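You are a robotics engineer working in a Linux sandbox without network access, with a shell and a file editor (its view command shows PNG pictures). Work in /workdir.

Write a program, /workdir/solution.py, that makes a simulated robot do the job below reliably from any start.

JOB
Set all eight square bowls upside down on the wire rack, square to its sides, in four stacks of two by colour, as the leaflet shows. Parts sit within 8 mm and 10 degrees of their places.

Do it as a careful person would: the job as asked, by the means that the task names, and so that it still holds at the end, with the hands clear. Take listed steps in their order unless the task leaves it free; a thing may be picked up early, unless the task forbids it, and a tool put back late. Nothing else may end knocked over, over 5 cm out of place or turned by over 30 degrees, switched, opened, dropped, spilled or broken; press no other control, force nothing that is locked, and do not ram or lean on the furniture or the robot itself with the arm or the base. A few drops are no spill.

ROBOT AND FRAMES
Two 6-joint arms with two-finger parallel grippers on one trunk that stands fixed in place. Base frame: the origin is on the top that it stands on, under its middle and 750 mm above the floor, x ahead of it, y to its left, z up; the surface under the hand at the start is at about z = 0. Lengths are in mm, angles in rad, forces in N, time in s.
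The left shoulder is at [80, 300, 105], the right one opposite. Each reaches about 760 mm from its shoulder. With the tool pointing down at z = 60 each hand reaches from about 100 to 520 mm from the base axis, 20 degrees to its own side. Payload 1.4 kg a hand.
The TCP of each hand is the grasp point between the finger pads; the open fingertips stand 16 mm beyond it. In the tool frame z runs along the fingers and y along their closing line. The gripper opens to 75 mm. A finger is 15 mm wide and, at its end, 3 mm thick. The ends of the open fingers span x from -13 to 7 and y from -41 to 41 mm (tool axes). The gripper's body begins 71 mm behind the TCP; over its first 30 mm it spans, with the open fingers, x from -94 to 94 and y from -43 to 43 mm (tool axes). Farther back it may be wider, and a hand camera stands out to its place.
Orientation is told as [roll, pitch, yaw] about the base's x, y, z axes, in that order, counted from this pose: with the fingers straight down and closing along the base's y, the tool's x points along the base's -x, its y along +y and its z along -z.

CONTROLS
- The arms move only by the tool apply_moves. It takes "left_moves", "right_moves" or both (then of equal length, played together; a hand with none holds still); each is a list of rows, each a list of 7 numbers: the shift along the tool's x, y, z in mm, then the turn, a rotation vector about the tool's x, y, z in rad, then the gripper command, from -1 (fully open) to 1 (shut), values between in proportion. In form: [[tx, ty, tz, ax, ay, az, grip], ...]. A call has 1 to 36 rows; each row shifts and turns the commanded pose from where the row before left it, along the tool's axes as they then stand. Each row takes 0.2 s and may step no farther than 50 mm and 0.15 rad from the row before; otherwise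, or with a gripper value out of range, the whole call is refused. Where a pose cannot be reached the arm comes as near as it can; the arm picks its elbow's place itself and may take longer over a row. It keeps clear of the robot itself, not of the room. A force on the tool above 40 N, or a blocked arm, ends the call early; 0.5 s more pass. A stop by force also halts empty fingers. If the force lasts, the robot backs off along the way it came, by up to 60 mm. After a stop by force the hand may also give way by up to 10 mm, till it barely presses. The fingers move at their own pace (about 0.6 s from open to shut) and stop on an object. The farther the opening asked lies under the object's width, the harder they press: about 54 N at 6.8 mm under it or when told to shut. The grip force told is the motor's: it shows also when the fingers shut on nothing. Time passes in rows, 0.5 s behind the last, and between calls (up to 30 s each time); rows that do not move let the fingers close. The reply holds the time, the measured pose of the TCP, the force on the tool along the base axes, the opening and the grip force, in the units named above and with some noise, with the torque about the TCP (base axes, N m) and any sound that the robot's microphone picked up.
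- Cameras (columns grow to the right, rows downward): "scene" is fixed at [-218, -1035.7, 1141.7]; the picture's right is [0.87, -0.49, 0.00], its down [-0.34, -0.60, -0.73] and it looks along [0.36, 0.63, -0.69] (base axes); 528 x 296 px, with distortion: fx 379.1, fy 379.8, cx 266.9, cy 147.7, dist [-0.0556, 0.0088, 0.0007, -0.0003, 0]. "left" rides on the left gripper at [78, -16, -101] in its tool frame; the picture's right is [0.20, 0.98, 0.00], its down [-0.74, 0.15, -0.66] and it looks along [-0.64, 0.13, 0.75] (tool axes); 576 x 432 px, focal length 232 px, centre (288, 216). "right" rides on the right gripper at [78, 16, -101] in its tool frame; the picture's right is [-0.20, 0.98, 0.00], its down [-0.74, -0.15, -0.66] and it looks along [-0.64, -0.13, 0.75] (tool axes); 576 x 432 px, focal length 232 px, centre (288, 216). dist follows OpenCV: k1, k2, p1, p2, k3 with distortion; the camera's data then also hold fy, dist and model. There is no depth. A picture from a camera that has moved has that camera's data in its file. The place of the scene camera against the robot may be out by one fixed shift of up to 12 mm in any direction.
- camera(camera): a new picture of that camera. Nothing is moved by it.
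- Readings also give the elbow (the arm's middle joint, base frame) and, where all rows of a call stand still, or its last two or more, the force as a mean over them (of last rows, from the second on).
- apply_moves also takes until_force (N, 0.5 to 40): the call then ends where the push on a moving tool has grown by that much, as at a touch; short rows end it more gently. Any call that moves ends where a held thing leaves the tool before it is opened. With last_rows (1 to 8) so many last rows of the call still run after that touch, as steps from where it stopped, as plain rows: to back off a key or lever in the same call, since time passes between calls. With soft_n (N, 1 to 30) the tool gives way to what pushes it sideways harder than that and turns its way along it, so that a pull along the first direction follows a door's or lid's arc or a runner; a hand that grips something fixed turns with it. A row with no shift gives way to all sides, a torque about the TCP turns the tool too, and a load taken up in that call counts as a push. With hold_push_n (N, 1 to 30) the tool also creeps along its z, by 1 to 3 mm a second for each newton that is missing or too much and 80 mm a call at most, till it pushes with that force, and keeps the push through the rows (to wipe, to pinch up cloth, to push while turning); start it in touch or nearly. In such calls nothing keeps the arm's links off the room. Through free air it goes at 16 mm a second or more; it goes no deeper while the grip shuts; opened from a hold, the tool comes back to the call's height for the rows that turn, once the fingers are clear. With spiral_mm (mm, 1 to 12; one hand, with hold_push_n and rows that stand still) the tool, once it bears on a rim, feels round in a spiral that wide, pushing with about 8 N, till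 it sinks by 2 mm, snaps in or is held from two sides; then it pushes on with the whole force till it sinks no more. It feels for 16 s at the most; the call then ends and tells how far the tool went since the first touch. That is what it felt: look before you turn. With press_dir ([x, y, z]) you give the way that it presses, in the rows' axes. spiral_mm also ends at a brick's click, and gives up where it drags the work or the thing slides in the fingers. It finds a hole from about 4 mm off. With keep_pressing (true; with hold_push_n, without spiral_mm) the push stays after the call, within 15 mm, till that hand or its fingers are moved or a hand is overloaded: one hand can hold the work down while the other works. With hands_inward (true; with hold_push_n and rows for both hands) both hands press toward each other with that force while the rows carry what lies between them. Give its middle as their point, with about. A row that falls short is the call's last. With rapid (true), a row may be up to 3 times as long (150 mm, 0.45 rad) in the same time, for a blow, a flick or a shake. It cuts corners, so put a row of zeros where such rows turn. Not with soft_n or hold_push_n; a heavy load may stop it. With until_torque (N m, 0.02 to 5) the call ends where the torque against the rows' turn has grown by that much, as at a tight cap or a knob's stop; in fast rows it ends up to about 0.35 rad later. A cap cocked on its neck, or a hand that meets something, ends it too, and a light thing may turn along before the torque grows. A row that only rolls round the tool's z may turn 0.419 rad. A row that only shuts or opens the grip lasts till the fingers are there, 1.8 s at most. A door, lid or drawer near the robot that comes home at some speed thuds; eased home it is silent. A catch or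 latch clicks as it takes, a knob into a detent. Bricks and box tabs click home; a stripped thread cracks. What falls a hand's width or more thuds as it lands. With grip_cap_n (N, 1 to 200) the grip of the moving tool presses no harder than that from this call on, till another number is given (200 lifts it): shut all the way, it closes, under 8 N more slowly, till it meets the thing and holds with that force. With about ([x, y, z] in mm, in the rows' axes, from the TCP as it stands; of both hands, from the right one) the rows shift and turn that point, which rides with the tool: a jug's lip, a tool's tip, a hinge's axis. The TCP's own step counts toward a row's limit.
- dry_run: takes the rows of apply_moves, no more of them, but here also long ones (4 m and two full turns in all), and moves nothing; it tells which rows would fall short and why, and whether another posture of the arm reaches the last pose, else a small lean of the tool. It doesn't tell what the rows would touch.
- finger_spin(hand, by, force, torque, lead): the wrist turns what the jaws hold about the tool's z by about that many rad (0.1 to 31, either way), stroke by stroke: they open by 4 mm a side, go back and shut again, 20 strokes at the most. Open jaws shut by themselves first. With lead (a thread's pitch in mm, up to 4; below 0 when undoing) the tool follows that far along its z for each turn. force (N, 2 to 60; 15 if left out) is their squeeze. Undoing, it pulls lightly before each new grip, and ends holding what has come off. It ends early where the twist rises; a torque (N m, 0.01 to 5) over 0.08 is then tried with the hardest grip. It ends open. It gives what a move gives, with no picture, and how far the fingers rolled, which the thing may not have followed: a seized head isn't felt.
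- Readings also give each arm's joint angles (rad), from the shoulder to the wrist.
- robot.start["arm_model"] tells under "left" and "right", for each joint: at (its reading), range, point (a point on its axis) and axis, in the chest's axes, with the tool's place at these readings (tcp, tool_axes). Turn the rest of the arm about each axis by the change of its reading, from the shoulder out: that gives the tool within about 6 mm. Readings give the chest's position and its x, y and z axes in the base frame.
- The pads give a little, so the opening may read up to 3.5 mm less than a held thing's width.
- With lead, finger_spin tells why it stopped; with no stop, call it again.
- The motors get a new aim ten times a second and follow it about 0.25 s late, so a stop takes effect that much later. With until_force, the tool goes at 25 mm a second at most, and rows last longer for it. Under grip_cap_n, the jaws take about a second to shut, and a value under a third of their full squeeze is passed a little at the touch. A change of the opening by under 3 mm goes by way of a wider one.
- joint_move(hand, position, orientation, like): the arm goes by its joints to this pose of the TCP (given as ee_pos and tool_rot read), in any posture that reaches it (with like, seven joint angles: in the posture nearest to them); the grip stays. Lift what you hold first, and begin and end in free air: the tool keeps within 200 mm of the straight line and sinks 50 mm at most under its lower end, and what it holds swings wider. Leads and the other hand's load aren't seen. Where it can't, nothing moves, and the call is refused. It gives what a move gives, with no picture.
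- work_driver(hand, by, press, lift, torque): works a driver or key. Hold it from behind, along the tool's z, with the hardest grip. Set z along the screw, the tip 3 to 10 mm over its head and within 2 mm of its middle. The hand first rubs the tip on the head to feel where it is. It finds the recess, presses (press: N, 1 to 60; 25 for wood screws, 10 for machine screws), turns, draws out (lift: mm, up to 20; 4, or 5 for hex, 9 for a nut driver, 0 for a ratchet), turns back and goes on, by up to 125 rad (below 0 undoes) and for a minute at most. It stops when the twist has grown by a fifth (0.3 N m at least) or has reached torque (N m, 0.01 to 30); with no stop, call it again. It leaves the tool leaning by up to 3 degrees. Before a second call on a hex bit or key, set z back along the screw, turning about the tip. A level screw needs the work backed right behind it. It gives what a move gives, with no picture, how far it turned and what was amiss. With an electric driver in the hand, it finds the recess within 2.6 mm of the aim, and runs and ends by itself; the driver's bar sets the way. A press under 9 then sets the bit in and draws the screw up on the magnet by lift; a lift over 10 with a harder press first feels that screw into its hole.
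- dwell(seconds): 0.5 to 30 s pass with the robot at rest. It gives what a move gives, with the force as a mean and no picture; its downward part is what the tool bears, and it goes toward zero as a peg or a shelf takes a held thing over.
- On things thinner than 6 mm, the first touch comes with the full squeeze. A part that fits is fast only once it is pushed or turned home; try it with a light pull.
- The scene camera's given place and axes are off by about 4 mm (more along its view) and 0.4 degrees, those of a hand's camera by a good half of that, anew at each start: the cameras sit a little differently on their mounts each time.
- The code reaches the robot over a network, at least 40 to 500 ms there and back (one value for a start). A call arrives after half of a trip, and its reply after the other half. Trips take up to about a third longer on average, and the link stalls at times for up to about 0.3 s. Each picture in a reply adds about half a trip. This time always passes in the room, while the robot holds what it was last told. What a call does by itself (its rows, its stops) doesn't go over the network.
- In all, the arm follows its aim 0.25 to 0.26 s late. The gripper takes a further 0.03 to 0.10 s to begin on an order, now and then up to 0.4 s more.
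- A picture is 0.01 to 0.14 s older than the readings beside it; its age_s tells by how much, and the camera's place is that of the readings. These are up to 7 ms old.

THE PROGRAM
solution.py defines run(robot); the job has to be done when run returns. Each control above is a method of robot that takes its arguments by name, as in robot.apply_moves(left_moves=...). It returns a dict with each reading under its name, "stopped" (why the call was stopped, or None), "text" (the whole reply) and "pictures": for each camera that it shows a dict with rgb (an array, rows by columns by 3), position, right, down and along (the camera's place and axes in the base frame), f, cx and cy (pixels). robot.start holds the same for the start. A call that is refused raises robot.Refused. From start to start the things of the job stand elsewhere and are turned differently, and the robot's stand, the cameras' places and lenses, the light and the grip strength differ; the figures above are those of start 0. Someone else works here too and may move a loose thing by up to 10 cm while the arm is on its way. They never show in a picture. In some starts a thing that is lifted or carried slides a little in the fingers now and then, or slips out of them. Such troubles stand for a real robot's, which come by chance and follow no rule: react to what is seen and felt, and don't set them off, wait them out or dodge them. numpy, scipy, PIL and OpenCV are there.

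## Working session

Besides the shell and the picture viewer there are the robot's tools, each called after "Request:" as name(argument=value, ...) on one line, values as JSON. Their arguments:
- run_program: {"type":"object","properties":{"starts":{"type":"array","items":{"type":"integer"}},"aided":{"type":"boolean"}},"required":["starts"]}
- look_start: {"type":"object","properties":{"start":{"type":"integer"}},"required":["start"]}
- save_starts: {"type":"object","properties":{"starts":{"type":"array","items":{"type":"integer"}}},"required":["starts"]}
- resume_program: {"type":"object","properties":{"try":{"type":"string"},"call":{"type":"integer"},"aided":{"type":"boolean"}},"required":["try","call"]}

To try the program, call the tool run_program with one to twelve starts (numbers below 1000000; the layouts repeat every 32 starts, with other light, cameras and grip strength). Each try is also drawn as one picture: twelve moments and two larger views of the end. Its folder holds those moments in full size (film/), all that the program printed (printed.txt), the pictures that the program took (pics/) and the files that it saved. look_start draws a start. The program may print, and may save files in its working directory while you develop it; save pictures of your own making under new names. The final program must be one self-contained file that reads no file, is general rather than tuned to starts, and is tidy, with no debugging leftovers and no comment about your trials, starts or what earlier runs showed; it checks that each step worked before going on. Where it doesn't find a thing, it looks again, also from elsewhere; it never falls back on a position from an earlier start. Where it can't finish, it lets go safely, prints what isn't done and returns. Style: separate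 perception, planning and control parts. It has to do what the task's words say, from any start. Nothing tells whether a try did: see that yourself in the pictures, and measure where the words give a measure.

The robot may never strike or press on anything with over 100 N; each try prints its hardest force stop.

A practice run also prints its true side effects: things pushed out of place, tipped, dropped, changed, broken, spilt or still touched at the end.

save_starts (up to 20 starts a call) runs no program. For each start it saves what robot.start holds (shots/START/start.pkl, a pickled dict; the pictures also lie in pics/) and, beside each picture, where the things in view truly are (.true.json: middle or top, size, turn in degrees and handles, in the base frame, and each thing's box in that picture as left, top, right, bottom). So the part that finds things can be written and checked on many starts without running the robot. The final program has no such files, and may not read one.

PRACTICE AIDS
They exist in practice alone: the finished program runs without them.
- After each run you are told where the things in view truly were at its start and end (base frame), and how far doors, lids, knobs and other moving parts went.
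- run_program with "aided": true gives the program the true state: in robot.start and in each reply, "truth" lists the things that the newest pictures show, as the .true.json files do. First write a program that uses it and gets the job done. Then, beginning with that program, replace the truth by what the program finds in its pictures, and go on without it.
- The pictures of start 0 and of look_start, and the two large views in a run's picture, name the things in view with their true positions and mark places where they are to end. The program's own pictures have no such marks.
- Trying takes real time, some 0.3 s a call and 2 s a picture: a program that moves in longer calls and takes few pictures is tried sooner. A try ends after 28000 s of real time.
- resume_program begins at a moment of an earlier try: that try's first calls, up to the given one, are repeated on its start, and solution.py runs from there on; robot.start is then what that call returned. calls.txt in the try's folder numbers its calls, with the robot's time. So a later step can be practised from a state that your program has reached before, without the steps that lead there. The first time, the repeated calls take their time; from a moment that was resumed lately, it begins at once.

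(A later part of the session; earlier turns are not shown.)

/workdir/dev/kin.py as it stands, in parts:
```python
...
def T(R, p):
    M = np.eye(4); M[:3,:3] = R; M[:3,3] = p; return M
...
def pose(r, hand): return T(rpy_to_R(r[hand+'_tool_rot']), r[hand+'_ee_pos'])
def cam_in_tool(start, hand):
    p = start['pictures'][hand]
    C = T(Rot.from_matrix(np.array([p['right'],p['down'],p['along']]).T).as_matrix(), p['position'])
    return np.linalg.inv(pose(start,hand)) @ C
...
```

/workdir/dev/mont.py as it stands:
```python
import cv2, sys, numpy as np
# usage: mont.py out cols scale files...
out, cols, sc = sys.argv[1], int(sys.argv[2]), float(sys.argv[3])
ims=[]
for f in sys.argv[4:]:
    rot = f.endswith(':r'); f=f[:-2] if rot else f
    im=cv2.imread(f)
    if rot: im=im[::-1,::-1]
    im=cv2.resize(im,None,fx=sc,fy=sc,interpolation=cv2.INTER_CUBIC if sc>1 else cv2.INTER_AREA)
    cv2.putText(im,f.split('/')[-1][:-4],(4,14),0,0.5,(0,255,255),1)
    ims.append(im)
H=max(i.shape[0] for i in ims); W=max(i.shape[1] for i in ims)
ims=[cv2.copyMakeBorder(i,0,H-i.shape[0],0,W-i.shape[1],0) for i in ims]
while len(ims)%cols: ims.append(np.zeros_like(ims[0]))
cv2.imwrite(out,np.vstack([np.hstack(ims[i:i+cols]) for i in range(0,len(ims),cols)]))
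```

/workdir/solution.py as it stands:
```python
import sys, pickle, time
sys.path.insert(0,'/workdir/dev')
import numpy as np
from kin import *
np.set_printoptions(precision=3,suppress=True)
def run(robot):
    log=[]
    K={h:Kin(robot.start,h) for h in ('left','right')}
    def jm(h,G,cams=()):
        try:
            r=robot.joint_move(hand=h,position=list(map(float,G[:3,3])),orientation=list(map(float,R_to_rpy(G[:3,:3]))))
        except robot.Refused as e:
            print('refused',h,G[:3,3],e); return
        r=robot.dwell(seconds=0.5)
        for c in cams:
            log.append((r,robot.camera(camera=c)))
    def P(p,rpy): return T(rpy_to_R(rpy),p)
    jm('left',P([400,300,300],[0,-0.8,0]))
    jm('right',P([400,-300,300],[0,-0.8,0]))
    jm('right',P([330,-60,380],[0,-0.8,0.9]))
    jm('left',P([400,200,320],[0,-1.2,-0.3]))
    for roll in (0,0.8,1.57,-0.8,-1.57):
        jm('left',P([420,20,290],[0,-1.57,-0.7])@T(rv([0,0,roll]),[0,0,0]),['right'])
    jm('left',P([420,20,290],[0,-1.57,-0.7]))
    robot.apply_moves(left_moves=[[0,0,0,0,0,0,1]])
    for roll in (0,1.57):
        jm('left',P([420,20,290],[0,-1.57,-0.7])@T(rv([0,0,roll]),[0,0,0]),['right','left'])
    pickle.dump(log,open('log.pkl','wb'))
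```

Request:
run_program(starts=[0], aided=true)

```text
start 0: the program ran to its end; ended at 27 s after 33 calls; force stops 0; side effects: none; picture: runs/007_start0/film.png
truly, at the start (base frame, mm): square bowl middle [244.0, 202.0, 22.0], turned -108.0 degrees; square bowl middle [445.0, -471.0, 22.0], turned 103.0 degrees; square bowl middle [205.0, 362.0, 22.0], turned -33.0 degrees; square bowl middle [437.0, -304.0, 22.0], turned -163.0 degrees; square bowl middle [383.0, 194.0, 22.0], turned -87.0 degrees; square bowl middle [298.0, -298.0, 22.0], turned -50.0 degrees; square bowl middle [447.0, 382.0, 22.0], turned -51.0 degrees; square bowl middle [305.0, -456.0, 22.0], turned -166.0 degrees; bowl leaflet middle [618.0, -416.0, 133.0], turned -90.0 degrees; wire rack middle [383.0, -38.0, 86.0], turned -90.0 degrees
truly, at the end (base frame, mm): square bowl middle [244.0, 202.0, 22.0], turned -108.0 degrees; square bowl middle [445.0, -471.0, 22.0], turned 103.0 degrees; square bowl middle [205.0, 362.0, 22.0], turned -33.0 degrees; square bowl middle [437.0, -304.0, 22.0], turned -163.0 degrees; square bowl middle [304.0, -324.0, 22.0], turned -60.0 degrees; square bowl middle [447.0, 382.0, 22.0], turned -51.0 degrees; square bowl middle [305.0, -456.0, 22.0], turned -166.0 degrees; wire rack middle [368.0, -96.0, 86.0], turned -82.0 degrees; bowl leaflet middle [618.0, -416.0, 133.0], turned -90.0 degrees
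refused right [330. -60. 380.] it found no way there; nothing moved
```

```bash
cd /workdir; D=$(ls -d runs/*_start* | tail -1); python3 - <<EOF
import cv2,glob,numpy as np
fs=sorted(glob.glob('$D/pics/*_right.png'))[1:]
ims=[cv2.resize((255*(cv2.imread(f)[::-1,::-1][222:432,100:420]/255.)**0.55).astype(np.uint8),None,fx=1.8,fy=1.8,interpolation=cv2.INTER_CUBIC) for f in fs]
while len(ims)%3: ims.append(ims[0]*0)
cv2.imwrite('/tmp/a.png',np.vstack([np.hstack(ims[i:i+3]) for i in range(0,len(ims),3)]))
EOF
```

```text
(no output)
```

View /tmp/a.png

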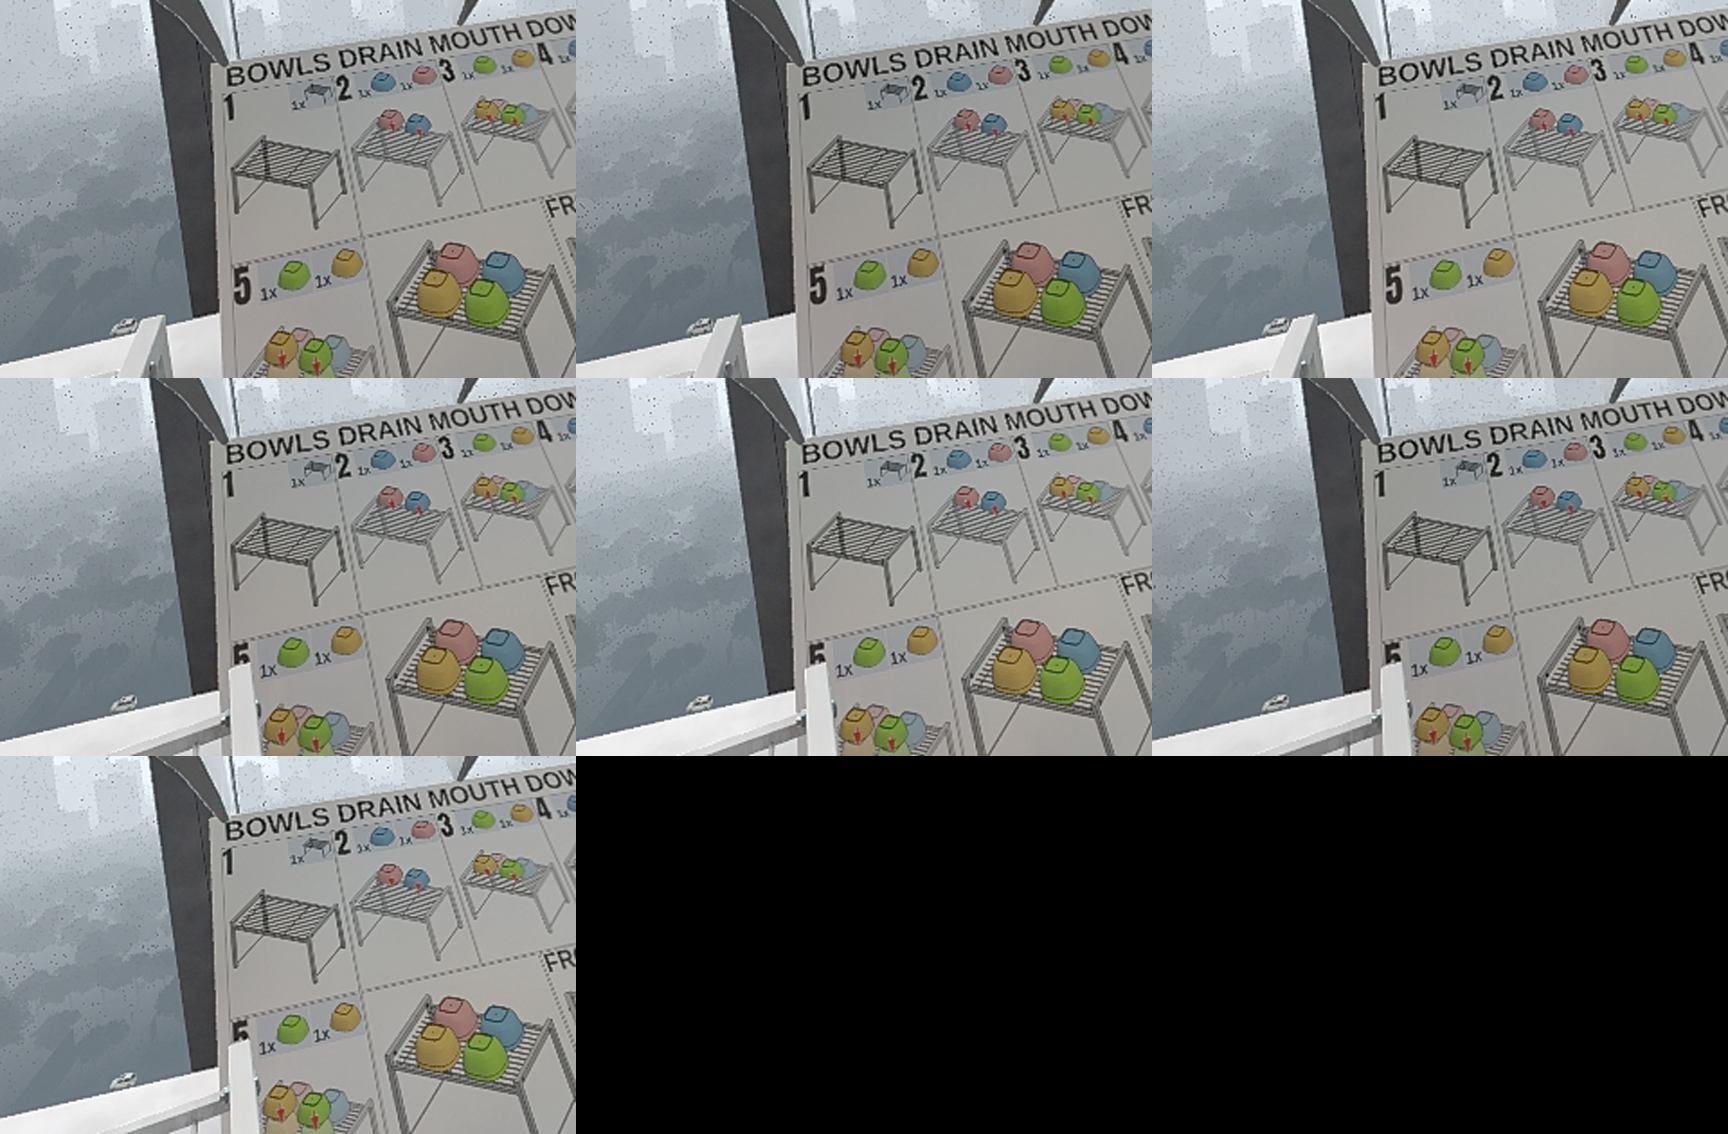

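```bash
cd /workdir; D=runs/007_start0; cat $D/calls.txt | tr '\n' ';'; python3 - <<EOF
import pickle
for r,c in pickle.load(open('$D/log.pkl','rb')): print(r['clock'],r['left_joint angles'],r['left_ee_pos'],r['left_contact_force'])
EOF
python3 dev/mont.py /tmp/a.png 3 0.9 $(ls $D/film/*.png | sed -n 3,11p)
```

```text
1 1.1 s joint_move;2 2.2 s dwell;3 3.3 s joint_move;4 4.4 s dwell;5 5.5 s joint_move;6 6.5 s dwell;7 7.6 s joint_move;8 8.7 s dwell;9 8.7 s camera;10 9.8 s joint_move;11 10.9 s dwell;12 10.9 s camera;13 12.0 s joint_move;14 13.1 s dwell;15 13.1 s camera;16 14.7 s joint_move;17 15.8 s dwell;18 15.8 s camera;19 16.9 s joint_move;20 18.0 s dwell;21 18.0 s camera;22 19.4 s joint_move;23 20.4 s dwell;24 22.0 s apply_moves;25 22.7 s joint_move;26 23.8 s dwell;27 23.9 s camera;28 23.9 s camera;29 25.3 s joint_move;30 26.4 s dwell;31 26.4 s camera;32 26.5 s camera;8.7 [0.637, -0.216, 0.0, 2.128, -0.349, 1.518, 0.002] [420.0, 22.0, 295.8] [-0.7, 0.7, 2.2]
10.9 [0.745, -0.211, 0.0, 2.176, -0.4, 1.609, -0.796] [418.7, 20.6, 295.5] [-0.5, 1.5, 2.7]
13.1 [0.787, -0.178, 0.0, 2.272, -0.529, 1.653, -1.562] [419.8, 20.7, 295.3] [0.1, 0.9, 3.1]
15.8 [0.536, -0.182, 0.0, 2.182, -0.419, 1.412, 0.794] [420.2, 19.6, 284.3] [-1.5, 0.3, -2.7]
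18.0 [0.494, -0.154, 0.0, 2.257, -0.541, 1.37, 1.559] [419.7, 19.9, 294.9] [-1.0, -1.0, 2.5]
23.8 [0.635, -0.197, 0.0, 2.145, -0.361, 1.503, 0.005] [421.3, 19.6, 282.1] [0.6, -0.1, -2.6]
23.8 [0.635, -0.197, 0.0, 2.145, -0.361, 1.503, 0.005] [421.3, 19.6, 282.1] [0.6, -0.1, -2.6]
26.4 [0.787, -0.176, 0.0, 2.274, -0.538, 1.656, -1.566] [419.8, 21.0, 295.1] [-0.5, 0.9, 1.5]
26.4 [0.787, -0.176, 0.0, 2.274, -0.538, 1.656, -1.566] [419.8, 21.0, 295.1] [-0.5, 0.9, 1.5]
```

View /tmp/a.png

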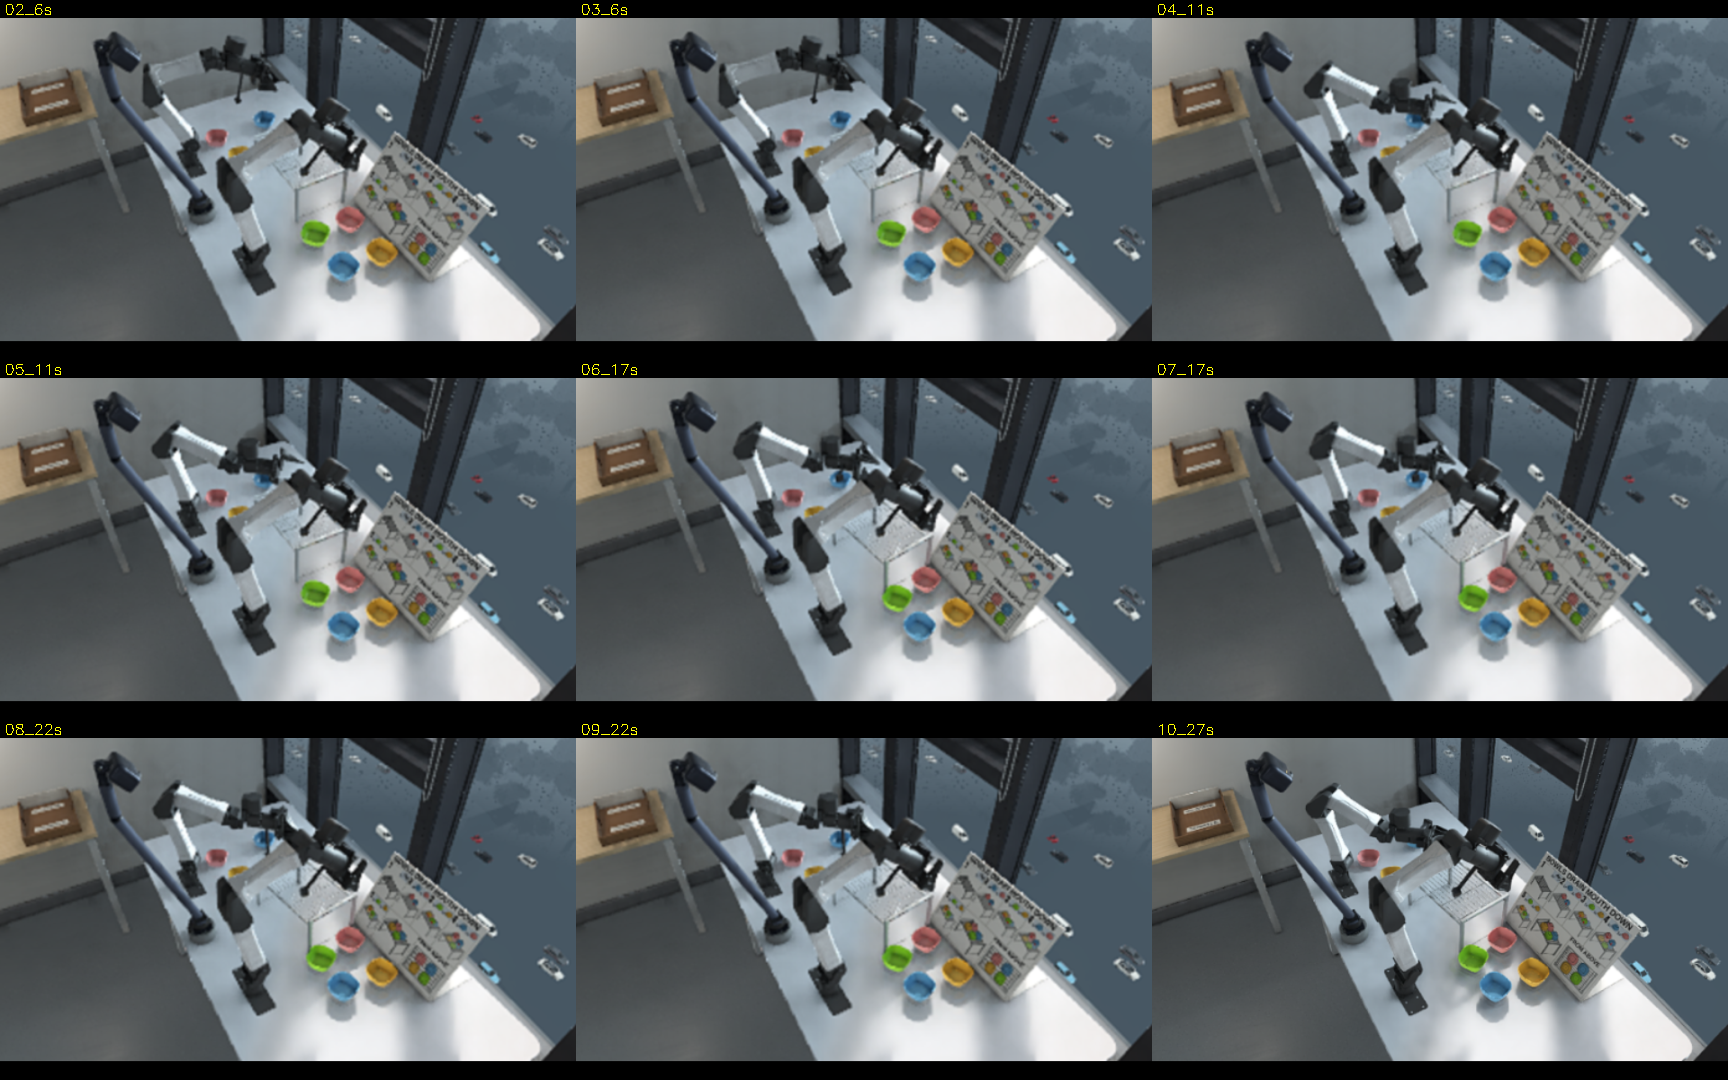

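```bash
cd /workdir
python3 - <<'EOF'
s=open('solution.py').read()
s=s.replace("P([330,-60,380],[0,-0.8,0.9])","P([300,-60,385],[0,-0.93,1.0])").replace("[420,20,290],[0,-1.57,-0.7]","[400,-15,320],[0,-1.57,-0.8]").replace("(0,0.8,1.57,-0.8,-1.57)","(0,0.8,1.57,0.8,0,-0.8,-1.57,-0.8)").replace("for roll in (0,1.57)","for roll in (0,0.8,1.57)")
open('solution.py','w').write(s)
EOF
```

```text
(no output)
```

Request:
run_program(starts=[0], aided=true)

```text
start 0: the program ran to its end; ended at 37 s after 47 calls; force stops 0; side effects: none; picture: runs/008_start0/film.png
truly, at the start (base frame, mm): square bowl middle [244.0, 202.0, 22.0], turned -108.0 degrees; square bowl middle [445.0, -471.0, 22.0], turned 103.0 degrees; square bowl middle [205.0, 362.0, 22.0], turned -33.0 degrees; square bowl middle [437.0, -304.0, 22.0], turned -163.0 degrees; square bowl middle [383.0, 194.0, 22.0], turned -87.0 degrees; square bowl middle [298.0, -298.0, 22.0], turned -50.0 degrees; square bowl middle [447.0, 382.0, 22.0], turned -51.0 degrees; square bowl middle [305.0, -456.0, 22.0], turned -166.0 degrees; bowl leaflet middle [618.0, -416.0, 133.0], turned -90.0 degrees; wire rack middle [383.0, -38.0, 86.0], turned -90.0 degrees
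truly, at the end (base frame, mm): square bowl middle [244.0, 202.0, 22.0], turned -108.0 degrees; square bowl middle [445.0, -471.0, 22.0], turned 103.0 degrees; square bowl middle [205.0, 362.0, 22.0], turned -33.0 degrees; square bowl middle [437.0, -304.0, 22.0], turned -163.0 degrees; square bowl middle [383.0, 194.0, 22.0], turned -87.0 degrees; square bowl middle [298.0, -298.0, 22.0], turned -50.0 degrees; square bowl middle [447.0, 382.0, 22.0], turned -51.0 degrees; square bowl middle [305.0, -456.0, 22.0], turned -166.0 degrees; wire rack middle [383.0, -38.0, 86.0], turned -90.0 degrees
```

```bash
cd /workdir; D=$(ls -d runs/*_start* | tail -1); python3 - <<EOF
import cv2,glob,numpy as np
fs=sorted(glob.glob('$D/pics/*_right.png'))[1:]
fs=[fs[i] for i in (0,2,5,6,8,10)]; print(fs)
ims=[cv2.resize((255*(cv2.imread(f)[::-1,::-1][232:432,110:390]/255.)**0.55).astype(np.uint8),None,fx=2,fy=2,interpolation=cv2.INTER_CUBIC) for f in fs]
while len(ims)%3: ims.append(ims[0]*0)
cv2.imwrite('/tmp/a.png',np.vstack([np.hstack(ims[i:i+3]) for i in range(0,len(ims),3)]))
EOF
```

```text
['runs/008_start0/pics/013_right.png', 'runs/008_start0/pics/019_right.png', 'runs/008_start0/pics/030_right.png', 'runs/008_start0/pics/033_right.png', 'runs/008_start0/pics/043_right.png', 'runs/008_start0/pics/052_right.png']
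```

View /tmp/a.png

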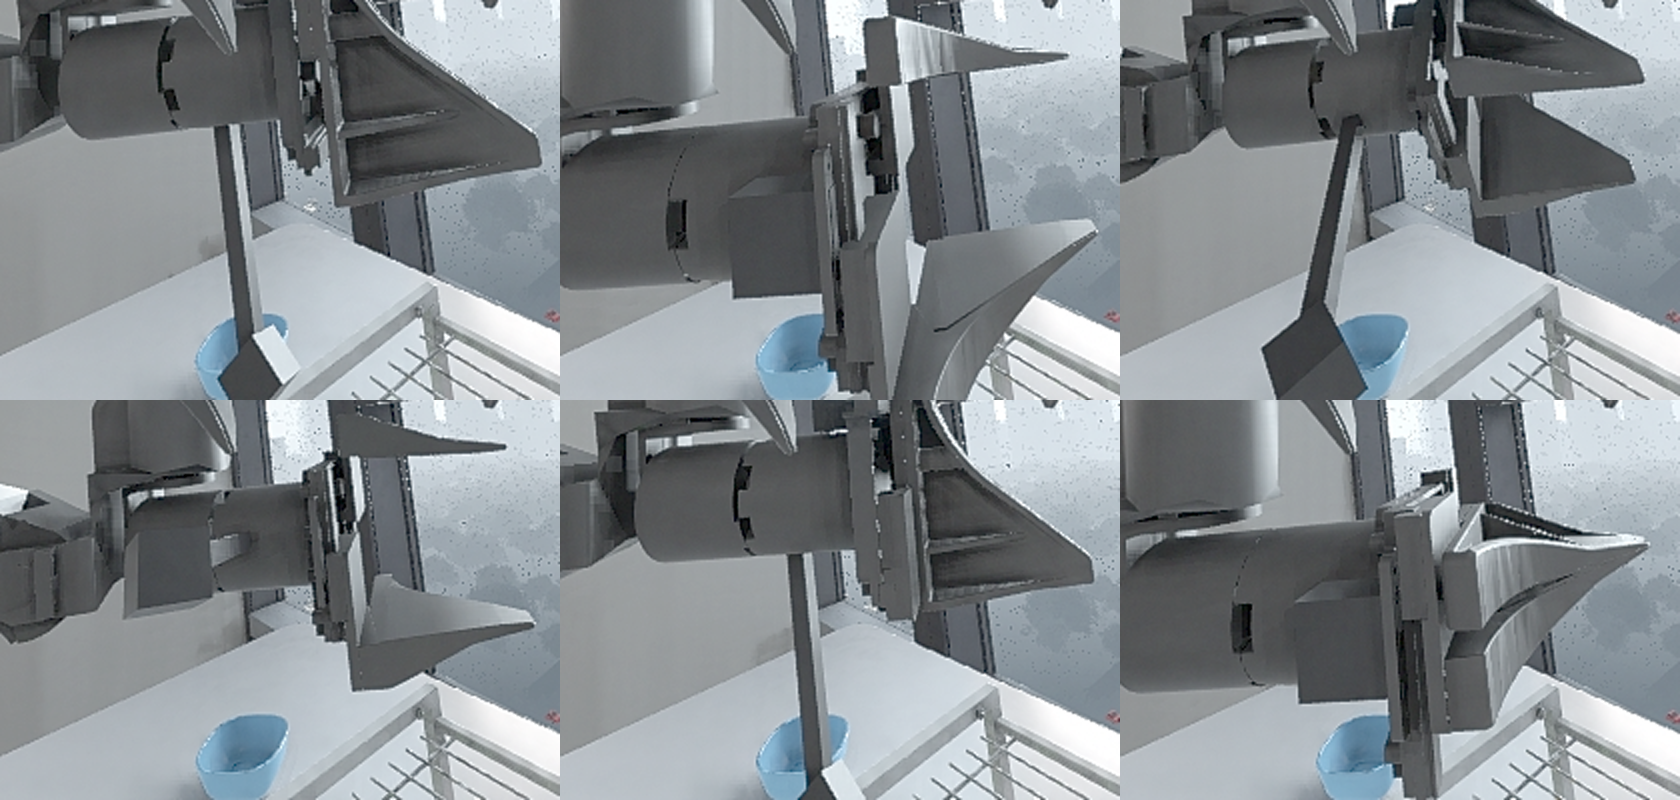

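```bash
cd /workdir; cat > /tmp/t.py <<'EOF'
import sys,pickle,cv2; sys.path.insert(0,'/workdir/dev')
from kin import *
log=pickle.load(open('runs/008_start0/log.pkl','rb'))
def campose(p): return T(np.array([p['right'],p['down'],p['along']]).T,p['position'])
def ortho(img,C,origin,u,v,ur,vr,s=5):
    U,V=np.meshgrid(np.arange(ur[0]*s,ur[1]*s)/s,np.arange(vr[0]*s,vr[1]*s)/s)
    P=np.array(origin)+U[...,None]*np.array(u)+V[...,None]*np.array(v)
    Q=(P-C[:3,3])@C[:3,:3]
    o=cv2.remap(img,(288+232.1*Q[...,0]/Q[...,2]).astype('f4'),(216+232.1*Q[...,1]/Q[...,2]).astype('f4'),cv2.INTER_CUBIC)
    o=np.ascontiguousarray((255*(o[...,::-1]/255.)**0.5).astype(np.uint8))
    for a in range(-200,200,20):
        if ur[0]<=a<ur[1]: x=int((a-ur[0])*s); cv2.line(o,(x,0),(x,o.shape[0]),(0,0,255),1); cv2.putText(o,str(a),(x+2,12),0,.45,(0,255,255))
        if vr[0]<=a<vr[1]: y=int((a-vr[0])*s); cv2.line(o,(0,y),(o.shape[1],y),(0,0,255),1); cv2.putText(o,str(a),(2,y-2),0,.45,(0,255,255))
    return o
r,c=log[0]; p=c['pictures']['right']
own=np.linalg.inv(pose(r,'right'))@campose(p)
a=ortho(p['rgb'],own,[0,-37.5,0],[0,0,1],[1,0,0],(-80,25),(-60,60),4)
b=ortho(p['rgb'],own,[0,37.5,0],[0,0,1],[1,0,0],(-80,25),(-60,60),4)
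oth=np.linalg.inv(pose(r,'left'))@campose(p); print(oth[:3,3])
c_=ortho(p['rgb'],oth,[0,-37.5,0],[0,0,1],[1,0,0],(-200,30),(-60,60),4)
r,c=log[6]; p=c['pictures']['right']; oth=np.linalg.inv(pose(r,'left'))@campose(p); print(oth[:3,3])
d=ortho(p['rgb'],oth,[0,0,0],[0,0,1],[0,1,0],(-190,30),(-70,70),4)
r,c=log[0]; p=c['pictures']['right']; oth=np.linalg.inv(pose(r,'left'))@campose(p)
e=ortho(p['rgb'],oth,[0,-8,0],[0,0,1],[1,0,0],(-200,20),(-20,120),4)
cv2.imwrite('/tmp/a.png',np.vstack([np.hstack([a,b,c_]),np.hstack([d,e])]))
EOF
python3 /tmp/t.py
```

```text
[ -55.08243566 -231.69459007  -22.34730885]
[228.48946553 -60.88216024 -22.70719503]
```

View /tmp/a.png

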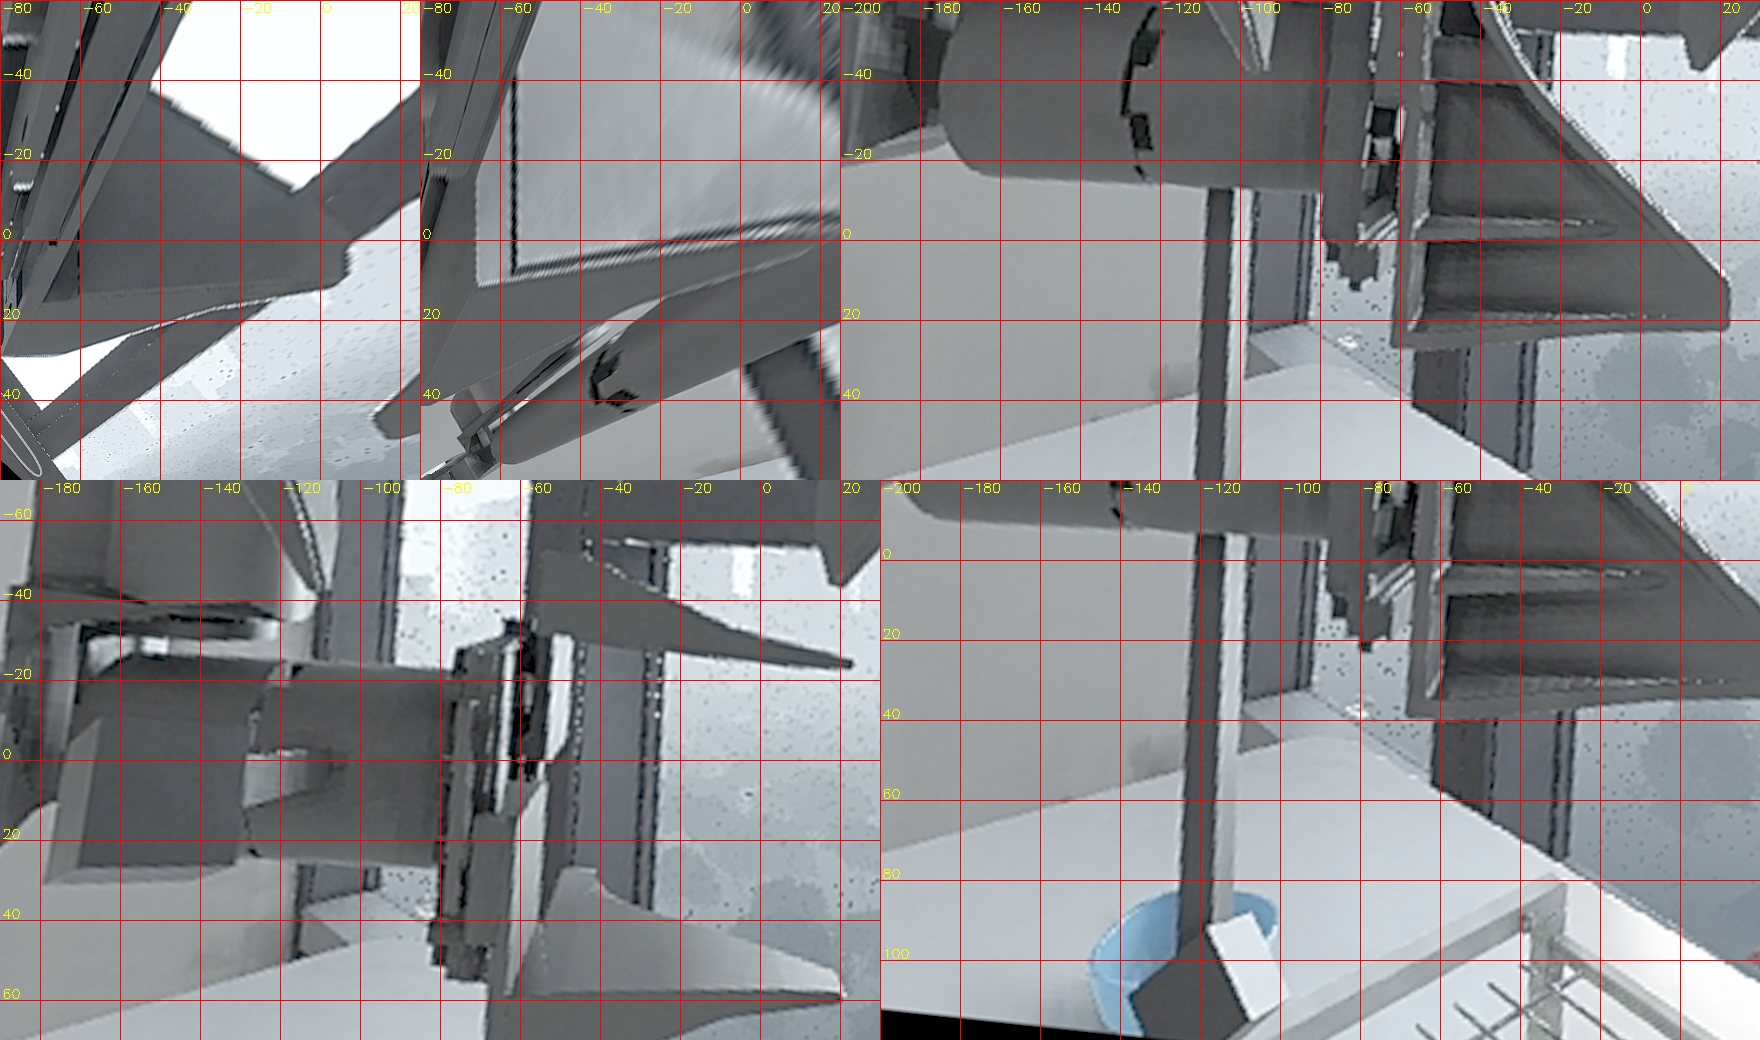

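```bash
cd /workdir
mkdir -p src; cat > src/a_geometry.py <<'EOF'
import itertools

import cv2
import numpy as np
from scipy.spatial.transform import Rotation

HANDS = ("left", "right")
OTHER = {"left": "right", "right": "left"}
TOOL_DOWN = np.diag([-1.0, 1.0, -1.0])


# ----------------------------------------------------------------------------
# Geometry: poses are 4x4 matrices in mm
# ----------------------------------------------------------------------------

def frame(rot=None, pos=(0, 0, 0)):
    pose = np.eye(4)
    if rot is not None:
        pose[:3, :3] = rot
    pose[:3, 3] = pos
    return pose


def shift(x=0.0, y=0.0, z=0.0):
    return frame(pos=(x, y, z))


def turn(x=0.0, y=0.0, z=0.0):
    return frame(cv2.Rodrigues(np.array([x, y, z], float))[0])


def inverse(pose):
    return frame(pose[:3, :3].T, -pose[:3, :3].T @ pose[:3, 3])


def carry(pose, points):
    return np.asarray(points, float) @ pose[:3, :3].T + pose[:3, 3]


def step_between(a, b):
    """Shift and rotation vector, along the axes of a, that lead from a to b."""
    delta = inverse(a) @ b
    return np.r_[delta[:3, 3], Rotation.from_matrix(delta[:3, :3]).as_rotvec()]


def stepped(pose, step):
    return pose @ frame(turn(*step[3:])[:3, :3], step[:3])


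def apart(a, b):
    """Distance in mm and angle in degrees between two poses."""
    step = step_between(a, b)
    return np.linalg.norm(step[:3]), np.degrees(np.linalg.norm(step[3:]))


def straight_line(a, b, count):
    step = step_between(a, b)
    return [stepped(a, step * k / count) for k in range(1, count + 1)]


def unit(vectors):
    vectors = np.asarray(vectors, float)
    return vectors / np.maximum(np.linalg.norm(vectors, axis=-1, keepdims=True), 1e-9)


def tool_pose(reading, hand):
    rot = Rotation.from_euler("xyz", reading[hand + "_tool_rot"]).as_matrix()
    return frame(rot @ TOOL_DOWN, reading[hand + "_ee_pos"])


def tool_angles(pose):
    rot = pose[:3, :3] @ TOOL_DOWN
    yaw = np.arctan2(rot[1, 0], rot[0, 0])
    rest = turn(z=-yaw)[:3, :3] @ rot
    return [float(np.arctan2(-rest[1, 2], rest[1, 1])), float(np.arctan2(-rest[2, 0], rest[0, 0])), float(yaw)]
EOF
cat > src/d_kinematics.py <<'EOF'
class Kinematics:
    """One arm, with the joints: swing, shoulder, elbow, wrist pitch, wrist yaw, roll."""

    def __init__(self, start, hand):
        model = start["arm_model"][hand]
        used = [0, 1, 3, 4, 5, 6]
        chest = np.array(start["chest position"]).round()
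        points = np.array(model["point"])[used] + chest
        axes = unit(np.array(model["axis"])[used])
        reads, ranges = np.array(model["at"])[used], np.array(model["range"])[used]
        tool = frame(np.array(model["tool_axes"]).T, np.array(model["tcp"]) + chest)
        wrist = points[5] + axes[5] * ((points[4] - points[5]) @ axes[5])
        self.base = np.r_[points[0, :2], points[1, 2]]
        self.reach = np.linalg.norm(points[1, :2] - points[0, :2])
        self.upper = np.linalg.norm(points[2] - points[1])
        self.fore = np.linalg.norm(points[3] - points[2])
        self.neck = np.linalg.norm(wrist - points[3])
        self.wrist_in_tool = carry(inverse(tool), wrist) * [1, 0, 1]
        sense = np.sign([axes[0, 2], 1, 1, 1, -axes[4] @ tool[:3, 0], axes[5] @ tool[:3, 2]])
        ends = self.joints(tool)[:, None] + sense[:, None] * (ranges - reads[:, None])
        self.low, self.high = ends.min(axis=1), ends.max(axis=1)
        self.low[2] = max(self.low[2], 0.15)

    def joints(self, poses):
        """Joint angles for tool poses; NaN where the arm is too short."""
        rot, pos = poses[..., :3, :3], poses[..., :3, 3]
        wrist = pos + rot @ self.wrist_in_tool - self.base
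        swing = np.arctan2(wrist[..., 1], wrist[..., 0])
        out = np.stack([np.cos(swing), np.sin(swing), 0 * swing], -1)
        side = np.stack([-np.sin(swing), np.cos(swing), 0 * swing], -1)
        along = rot[..., 2]
        yaw = np.arcsin(np.clip((along * side).sum(-1), -1, 1))
        pitch = (np.arctan2((along * out).sum(-1), along[..., 2]) + np.pi / 2) % (2 * np.pi) - np.pi / 2
        hinge = np.cos(pitch)[..., None] * out - np.sin(pitch)[..., None] * np.array([0, 0, 1.0])
        roll = np.arctan2(-(rot[..., 1] * hinge).sum(-1), (rot[..., 0] * hinge).sum(-1))
        r = np.hypot(wrist[..., 0], wrist[..., 1]) - self.reach - self.neck * np.sin(pitch)
        z = wrist[..., 2] - self.neck * np.cos(pitch)
        bend = (r * r + z * z - self.upper ** 2 - self.fore ** 2) / (2 * self.upper * self.fore)
        elbow = np.where(np.abs(bend) <= 1, np.arccos(np.clip(bend, -1, 1)), np.nan)
        shoulder = np.arctan2(r, z) - np.arctan2(self.fore * np.sin(elbow), self.upper + self.fore * np.cos(elbow))
        return np.stack([swing, shoulder, elbow, pitch - shoulder - elbow, yaw, roll], -1)

    def chain(self, joints):
        """Shoulder, elbow and wrist points, the wrist yaw's axis and the tool's pose."""
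        swing, shoulder, elbow, pitch, yaw, roll = np.moveaxis(np.asarray(joints, float), -1, 0)[..., None]
        out = np.concatenate([np.cos(swing), np.sin(swing), 0 * swing], -1)
        side = np.concatenate([-np.sin(swing), np.cos(swing), 0 * swing], -1)

        def leaning(angle):
            return np.sin(angle) * out + np.cos(angle) * np.array([0, 0, 1.0])

        pitch = shoulder + elbow + pitch
        points = [self.base + self.reach * out]
        for length, angle in ((self.upper, shoulder), (self.fore, shoulder + elbow), (self.neck, pitch)):
            points.append(points[-1] + length * leaning(angle))
        hinge = leaning(pitch + np.pi / 2)
        along = np.cos(yaw) * leaning(pitch) + np.sin(yaw) * side
        x_axis = np.cos(roll) * hinge + np.sin(roll) * np.cross(along, hinge)
        poses = np.zeros(out.shape[:-1] + (4, 4))
        poses[..., :3, :3] = np.stack([x_axis, np.cross(along, x_axis), along], -1)
        poses[..., :3, 3] = points[-1] - poses[..., :3, :3] @ self.wrist_in_tool
        poses[..., 3, 3] = 1
        return points, hinge, poses

    def pose(self, joints):
        return self.chain(joints)[2]

    def slack(self, joints):
        """The least distance of any joint from an end of its range."""
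        return np.nan_to_num(np.minimum(joints - self.low, self.high - joints).min(-1), nan=-1.0)
EOF
cat > dev/lib.py <<'EOF'
import glob, pickle, json, sys, time
for _f in sorted(glob.glob('/workdir/src/*.py')):
    exec(compile(open(_f).read(), _f, 'exec'), globals())
np.set_printoptions(precision=3, suppress=True, linewidth=170)
def shot(i): return pickle.load(open(f'/workdir/shots/{i}/start.pkl','rb'))
def truth(i): return json.load(open(f'/workdir/shots/{i}/pics/000_scene.true.json'))['things']
EOF
cat > /tmp/t.py <<'EOF'
import sys; sys.path.insert(0,'/workdir/dev')
from lib import *
s=shot(0); K={h:Kinematics(s,h) for h in HANDS}
for h in HANDS:
    k=K[h]; print(k.base,k.reach,k.upper,k.fore,k.neck,k.wrist_in_tool,k.low,k.high)
for r,c in pickle.load(open('runs/008_start0/log.pkl','rb'))[:7:2]+pickle.load(open('runs/005_start0/log.pkl','rb'))[::5]:
    for h in HANDS:
        P=tool_pose(r,h); q=K[h].joints(P); print(h,q,np.array(r[h+'_joint angles'])[[0,1,3,4,5,6]],np.round(apart(P,K[h].pose(q)),3))
print('place slack')
for hand in HANDS:
  for (x,y) in [(431,25),(335,25),(431,-93),(335,-93)]:
    for dn,az in (('+x',0),('inward',-np.pi/2 if hand=='left' else np.pi/2)):
        print(hand,x,y,dn,[ (b,[round(float(K[hand].slack(K[hand].joints(shift(x,y,z)@turn(z=az)@turn(y=-np.radians(b))@frame(TOOL_DOWN)))),2) for z in (205,225,265)]) for b in (20,30,40)])
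EOF
python3 /tmp/t.py
```

```text
[ 60. 300. 105.] 20.00099997500125 264.05940619489394 252.27782304435718 73.9358485530186 [ -44.083    0.    -166.313] [-3.019 -1.536  0.15  -1.296 -1.536 -2.059] [2.583 2.06  2.814 1.776 1.536 2.059]
[  60. -300.  105.] 20.00099997500125 264.0052650990128 252.2413328540745 74.07843370947684 [ -43.969   -0.    -166.299] [-2.583 -1.536  0.15  -1.296 -1.536 -2.06 ] [3.02  2.059 2.814 1.776 1.536 2.059]
left [-0.715 -0.195  1.748  0.004 -0.076 -0.003] [ 0.716 -0.195  1.988 -0.236  1.497  0.003] [0. 0.]
right [ 0.686 -0.001  0.679  1.553  0.243 -0.185] [ 0.686 -0.002  0.922  1.311  1.326 -0.185] [0. 0.]
left [-0.864 -0.181  1.91  -0.162  0.06   1.564] [ 0.862 -0.18   2.15  -0.403  1.628 -1.564] [0. 0.]
right [ 0.687  0.     0.676  1.555  0.243 -0.185] [ 0.686 -0.002  0.922  1.311  1.326 -0.185] [0. 0.]
left [-0.72  -0.18   1.774 -0.018 -0.074  0.005] [ 0.721 -0.18   2.014 -0.257  1.497 -0.005] [0. 0.]
right [ 0.687  0.     0.676  1.555  0.243 -0.185] [ 0.686 -0.002  0.922  1.311  1.326 -0.185] [0. 0.]
left [-0.576 -0.151  1.889 -0.175 -0.22  -1.561] [ 0.576 -0.152  2.128 -0.414  1.351  1.562] [0. 0.]
right [ 0.685 -0.001  0.679  1.553  0.246 -0.187] [ 0.686 -0.002  0.92   1.312  1.326 -0.185] [0. 0.]
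left [-0.008  0.44   1.044  1.666 -0.014 -0.012] [0.009 0.442 1.281 1.428 1.557 0.012] [0. 0.]
right [-0.364  0.033  1.11   0.996  0.298 -0.198] [-0.365  0.033  1.351  0.754  1.272 -0.199] [0. 0.]
left [-0.008  0.44   1.044  1.666 -0.014 -0.012] [0.009 0.442 1.283 1.428 1.557 0.012] [0. 0.]
right [-0.273  0.398  1.138  0.837  0.21  -0.204] [-0.272  0.398  1.375  0.6    1.361 -0.204] [0. 0.]
left [-0.008  0.44   1.044  1.666 -0.014 -0.012] [0.009 0.442 1.283 1.428 1.557 0.012] [0. 0.]
right [-0.375 -0.156  1.392  1.135  0.258 -0.266] [-0.375 -0.155  1.632  0.895  1.312 -0.265] [0. 0.]
left [-0.752  0.373  0.412  1.565 -0.009  0.001] [ 0.752  0.372  0.654  1.323  1.562 -0.002] [0. 0.]
right [-0.376 -0.155  1.389  1.137  0.259 -0.266] [-0.375 -0.155  1.63   0.895  1.311 -0.265] [0. 0.]
left [-0.767  0.5    0.536  1.507  0.028 -0.057] [0.768 0.501 0.775 1.267 1.6   0.058] [0. 0.]
right [-0.376 -0.156  1.39   1.135  0.259 -0.266] [-0.375 -0.155  1.63   0.895  1.311 -0.265] [0. 0.]
place slack
left 431 25 +x [(20, [-1.0, -1.0, -1.0]), (30, [0.13, -1.0, -1.0]), (40, [0.45, 0.34, 0.04])]
left 431 25 inward [(20, [-1.0, -1.0, -1.0]), (30, [-1.0, -1.0, -1.0]), (40, [0.16, 0.02, -1.0])]
left 335 25 +x [(20, [0.03, -0.09, -1.0]), (30, [0.23, 0.13, -0.12]), (40, [0.42, 0.33, 0.14])]
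left 335 25 inward [(20, [0.03, -0.09, -1.0]), (30, [0.23, 0.13, -0.12]), (40, [0.42, 0.33, 0.14])]
left 431 -93 +x [(20, [-1.0, -1.0, -1.0]), (30, [-1.0, -1.0, -1.0]), (40, [-1.0, -1.0, -1.0])]
left 431 -93 inward [(20, [-1.0, -1.0, -1.0]), (30, [-1.0, -1.0, -1.0]), (40, [-1.0, -1.0, -1.0])]
left 335 -93 +x [(20, [-1.0, -1.0, -1.0]), (30, [-1.0, -1.0, -1.0]), (40, [0.02, -1.0, -1.0])]
left 335 -93 inward [(20, [-1.0, -1.0, -1.0]), (30, [-0.03, -1.0, -1.0]), (40, [0.43, 0.31, -1.0])]
right 431 25 +x [(20, [-1.0, -1.0, -1.0]), (30, [-1.0, -1.0, -1.0]), (40, [0.28, 0.07, -1.0])]
right 431 25 inward [(20, [-1.0, -1.0, -1.0]), (30, [-1.0, -1.0, -1.0]), (40, [0.1, -1.0, -1.0])]
right 335 25 +x [(20, [-0.17, -1.0, -1.0]), (30, [0.1, -0.03, -1.0]), (40, [0.32, 0.22, -0.05])]
right 335 25 inward [(20, [-0.08, -1.0, -1.0]), (30, [0.21, 0.1, -1.0]), (40, [0.45, 0.36, 0.14])]
right 431 -93 +x [(20, [-0.01, -1.0, -1.0]), (30, [0.31, 0.2, -0.14]), (40, [0.57, 0.49, 0.29])]
right 431 -93 inward [(20, [-1.0, -1.0, -1.0]), (30, [-0.05, -0.24, -1.0]), (40, [0.11, -0.0, -1.0])]
right 335 -93 +x [(20, [0.14, 0.05, -0.18]), (30, [0.33, 0.24, 0.05]), (40, [0.51, 0.43, 0.26])]
right 335 -93 inward [(20, [0.06, -0.04, -0.29]), (30, [0.19, 0.1, -0.11]), (40, [0.31, 0.23, 0.04])]
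```

```bash
cd /workdir
cat > dev/simple.py <<'EOF'
from lib import *
class Simple:
    def __init__(s, robot):
        s.robot=robot; s.r=robot.start; s.K={h:Kinematics(robot.start,h) for h in HANDS}
        s.cmd={}; s.grip={h:-1.0 for h in HANDS}; s.log=[]
        for h in HANDS: s.jm(h, tool_pose(robot.start,h))
    def pose(s,h): return tool_pose(s.r,h)
    def jm(s,h,G):
        s.r=s.robot.joint_move(hand=h,position=[float(x) for x in G[:3,3]],orientation=tool_angles(G),like=s.r[h+'_joint angles']); s.cmd[h]=G
    def play(s,h,poses,**k):
        rows=[]
        for P in poses:
            rows.append([float(x) for x in step_between(s.cmd[h],P)]+[s.grip[h]]); s.cmd[h]=P
        for i in range(0,len(rows),36):
            s.r=s.robot.apply_moves(**{h+'_moves':rows[i:i+36]},**k)
            odd=[l for l in s.r['text'].split('\n') if l.split(':')[0] not in ('clock','chest position','chest axes') and not l.startswith(('left_','right_'))]
            if s.r['stopped'] or odd: print('!!',h,s.r['stopped'],odd)
    def line(s,h,G,mm=25,**k):
        d,a=apart(s.cmd[h],G); s.play(h,straight_line(s.cmd[h],G,int(max(d/mm,a/6))+1),**k)
    def jline(s,h,G):
        K=s.K[h]; a=K.joints(s.cmd[h]); b=K.joints(G); assert K.slack(b)>0,(h,b)
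        n=int(np.abs(b-a).max()/0.1)+1
        while True:
            P=[s.cmd[h]]+list(K.pose(np.linspace(a,b,n+1)[1:]))
            if all(d<40 and an<8 for d,an in (apart(x,y) for x,y in zip(P,P[1:]))): break
            n+=1
        s.play(h,P[1:])
    def trim(s,h,G,n=2):
        for i in range(n):
            s.play(h,[s.cmd[h]@inverse(s.pose(h))@G])
    def width(s,h,w,**k):
        s.grip[h]=float(np.clip(1-w/37.5,-1,1)); s.play(h,[s.cmd[h]],**k)
    def snap(s,cam,tag=''):
        c=s.robot.camera(camera=cam); s.log.append(dict(tag=tag,cam=cam,r={k:v for k,v in s.r.items() if k!='pictures'},pic=c['pictures'][cam],truth=c.get('truth'))); return c['pictures'][cam]
    def save(s): pickle.dump(s.log,open('log.pkl','wb'))
def P(p,rpy): return frame(Rotation.from_euler('xyz',rpy).as_matrix()@TOOL_DOWN,p)
def pinch(side,lean=0.2,alpha=0.0,h=40,r=44.5):
    # tool pose in the bowl's frame, wall at +y
    return shift(0,r,h)@turn(x=-lean)@frame(TOOL_DOWN)@turn(z=0 if side>0 else np.pi)@turn(y=alpha)
EOF
cat > solution.py <<'EOF'
import sys; sys.path.insert(0,'/workdir/dev')
from simple import *
def run(robot):
    s=Simple(robot)
    B=shift(447,382,0)@turn(z=np.radians(-51-180))
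    G=B@pinch(-1)
    print(s.K['left'].joints(G))
    s.width('left',40)
    s.jline('left',G@shift(z=-60)); s.trim('left',G@shift(z=-60)); s.snap('left','above')
    s.line('left',G,10); s.trim('left',G,1); s.snap('left','at')
    s.width('left',0); print(s.r['left_grip_width'],s.r['left_grasp_force'],s.r['left_contact_force'],apart(G,s.pose('left')))
    s.snap('left','shut')
    s.line('left',shift(z=60)@G,15); s.snap('left','lifted'); print(s.r['left_grip_width'],[t for t in s.log[-1]['truth'] if t['centre'][2]>30 and 'squ' in t['name']])
    s.jline('right',P([400,-300,300],[0,-0.8,0])); s.jline('right',P([300,-60,385],[0,-0.93,1.0]))
    s.jline('left',P([400,300,300],[0,-0.8,0]))
    inh=inverse(G)@B@shift(z=22)
    for yaw,roll in [(-0.8,0),(-0.8,0.8),(-0.8,1.57),(-1.1,0.8),(-1.1,0),(-0.5,0),(-0.5,-0.8),(-0.5,-1.57),(-1.4,-0.8)]:
        R=P([0,0,0],[0,-1.57,yaw])@turn(z=roll); R[:3,3]=np.array([360,10,310])-(R@inh)[:3,3]
        if s.K['left'].slack(s.K['left'].joints(R))<0.03: print('skip'); continue
        s.jline('left',R); s.snap('right','show')
    s.snap('left','end'); print(s.r['left_grip_width'],[t for t in s.log[-1]['truth'] if t['centre'][2]>30 and 'squ' in t['name']])
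    s.save()
EOF
cat > dev/last.sh <<'EOF'
ls -d /workdir/runs/*_start* | tail -${1:-1}
EOF
```

```text
(no output)
```

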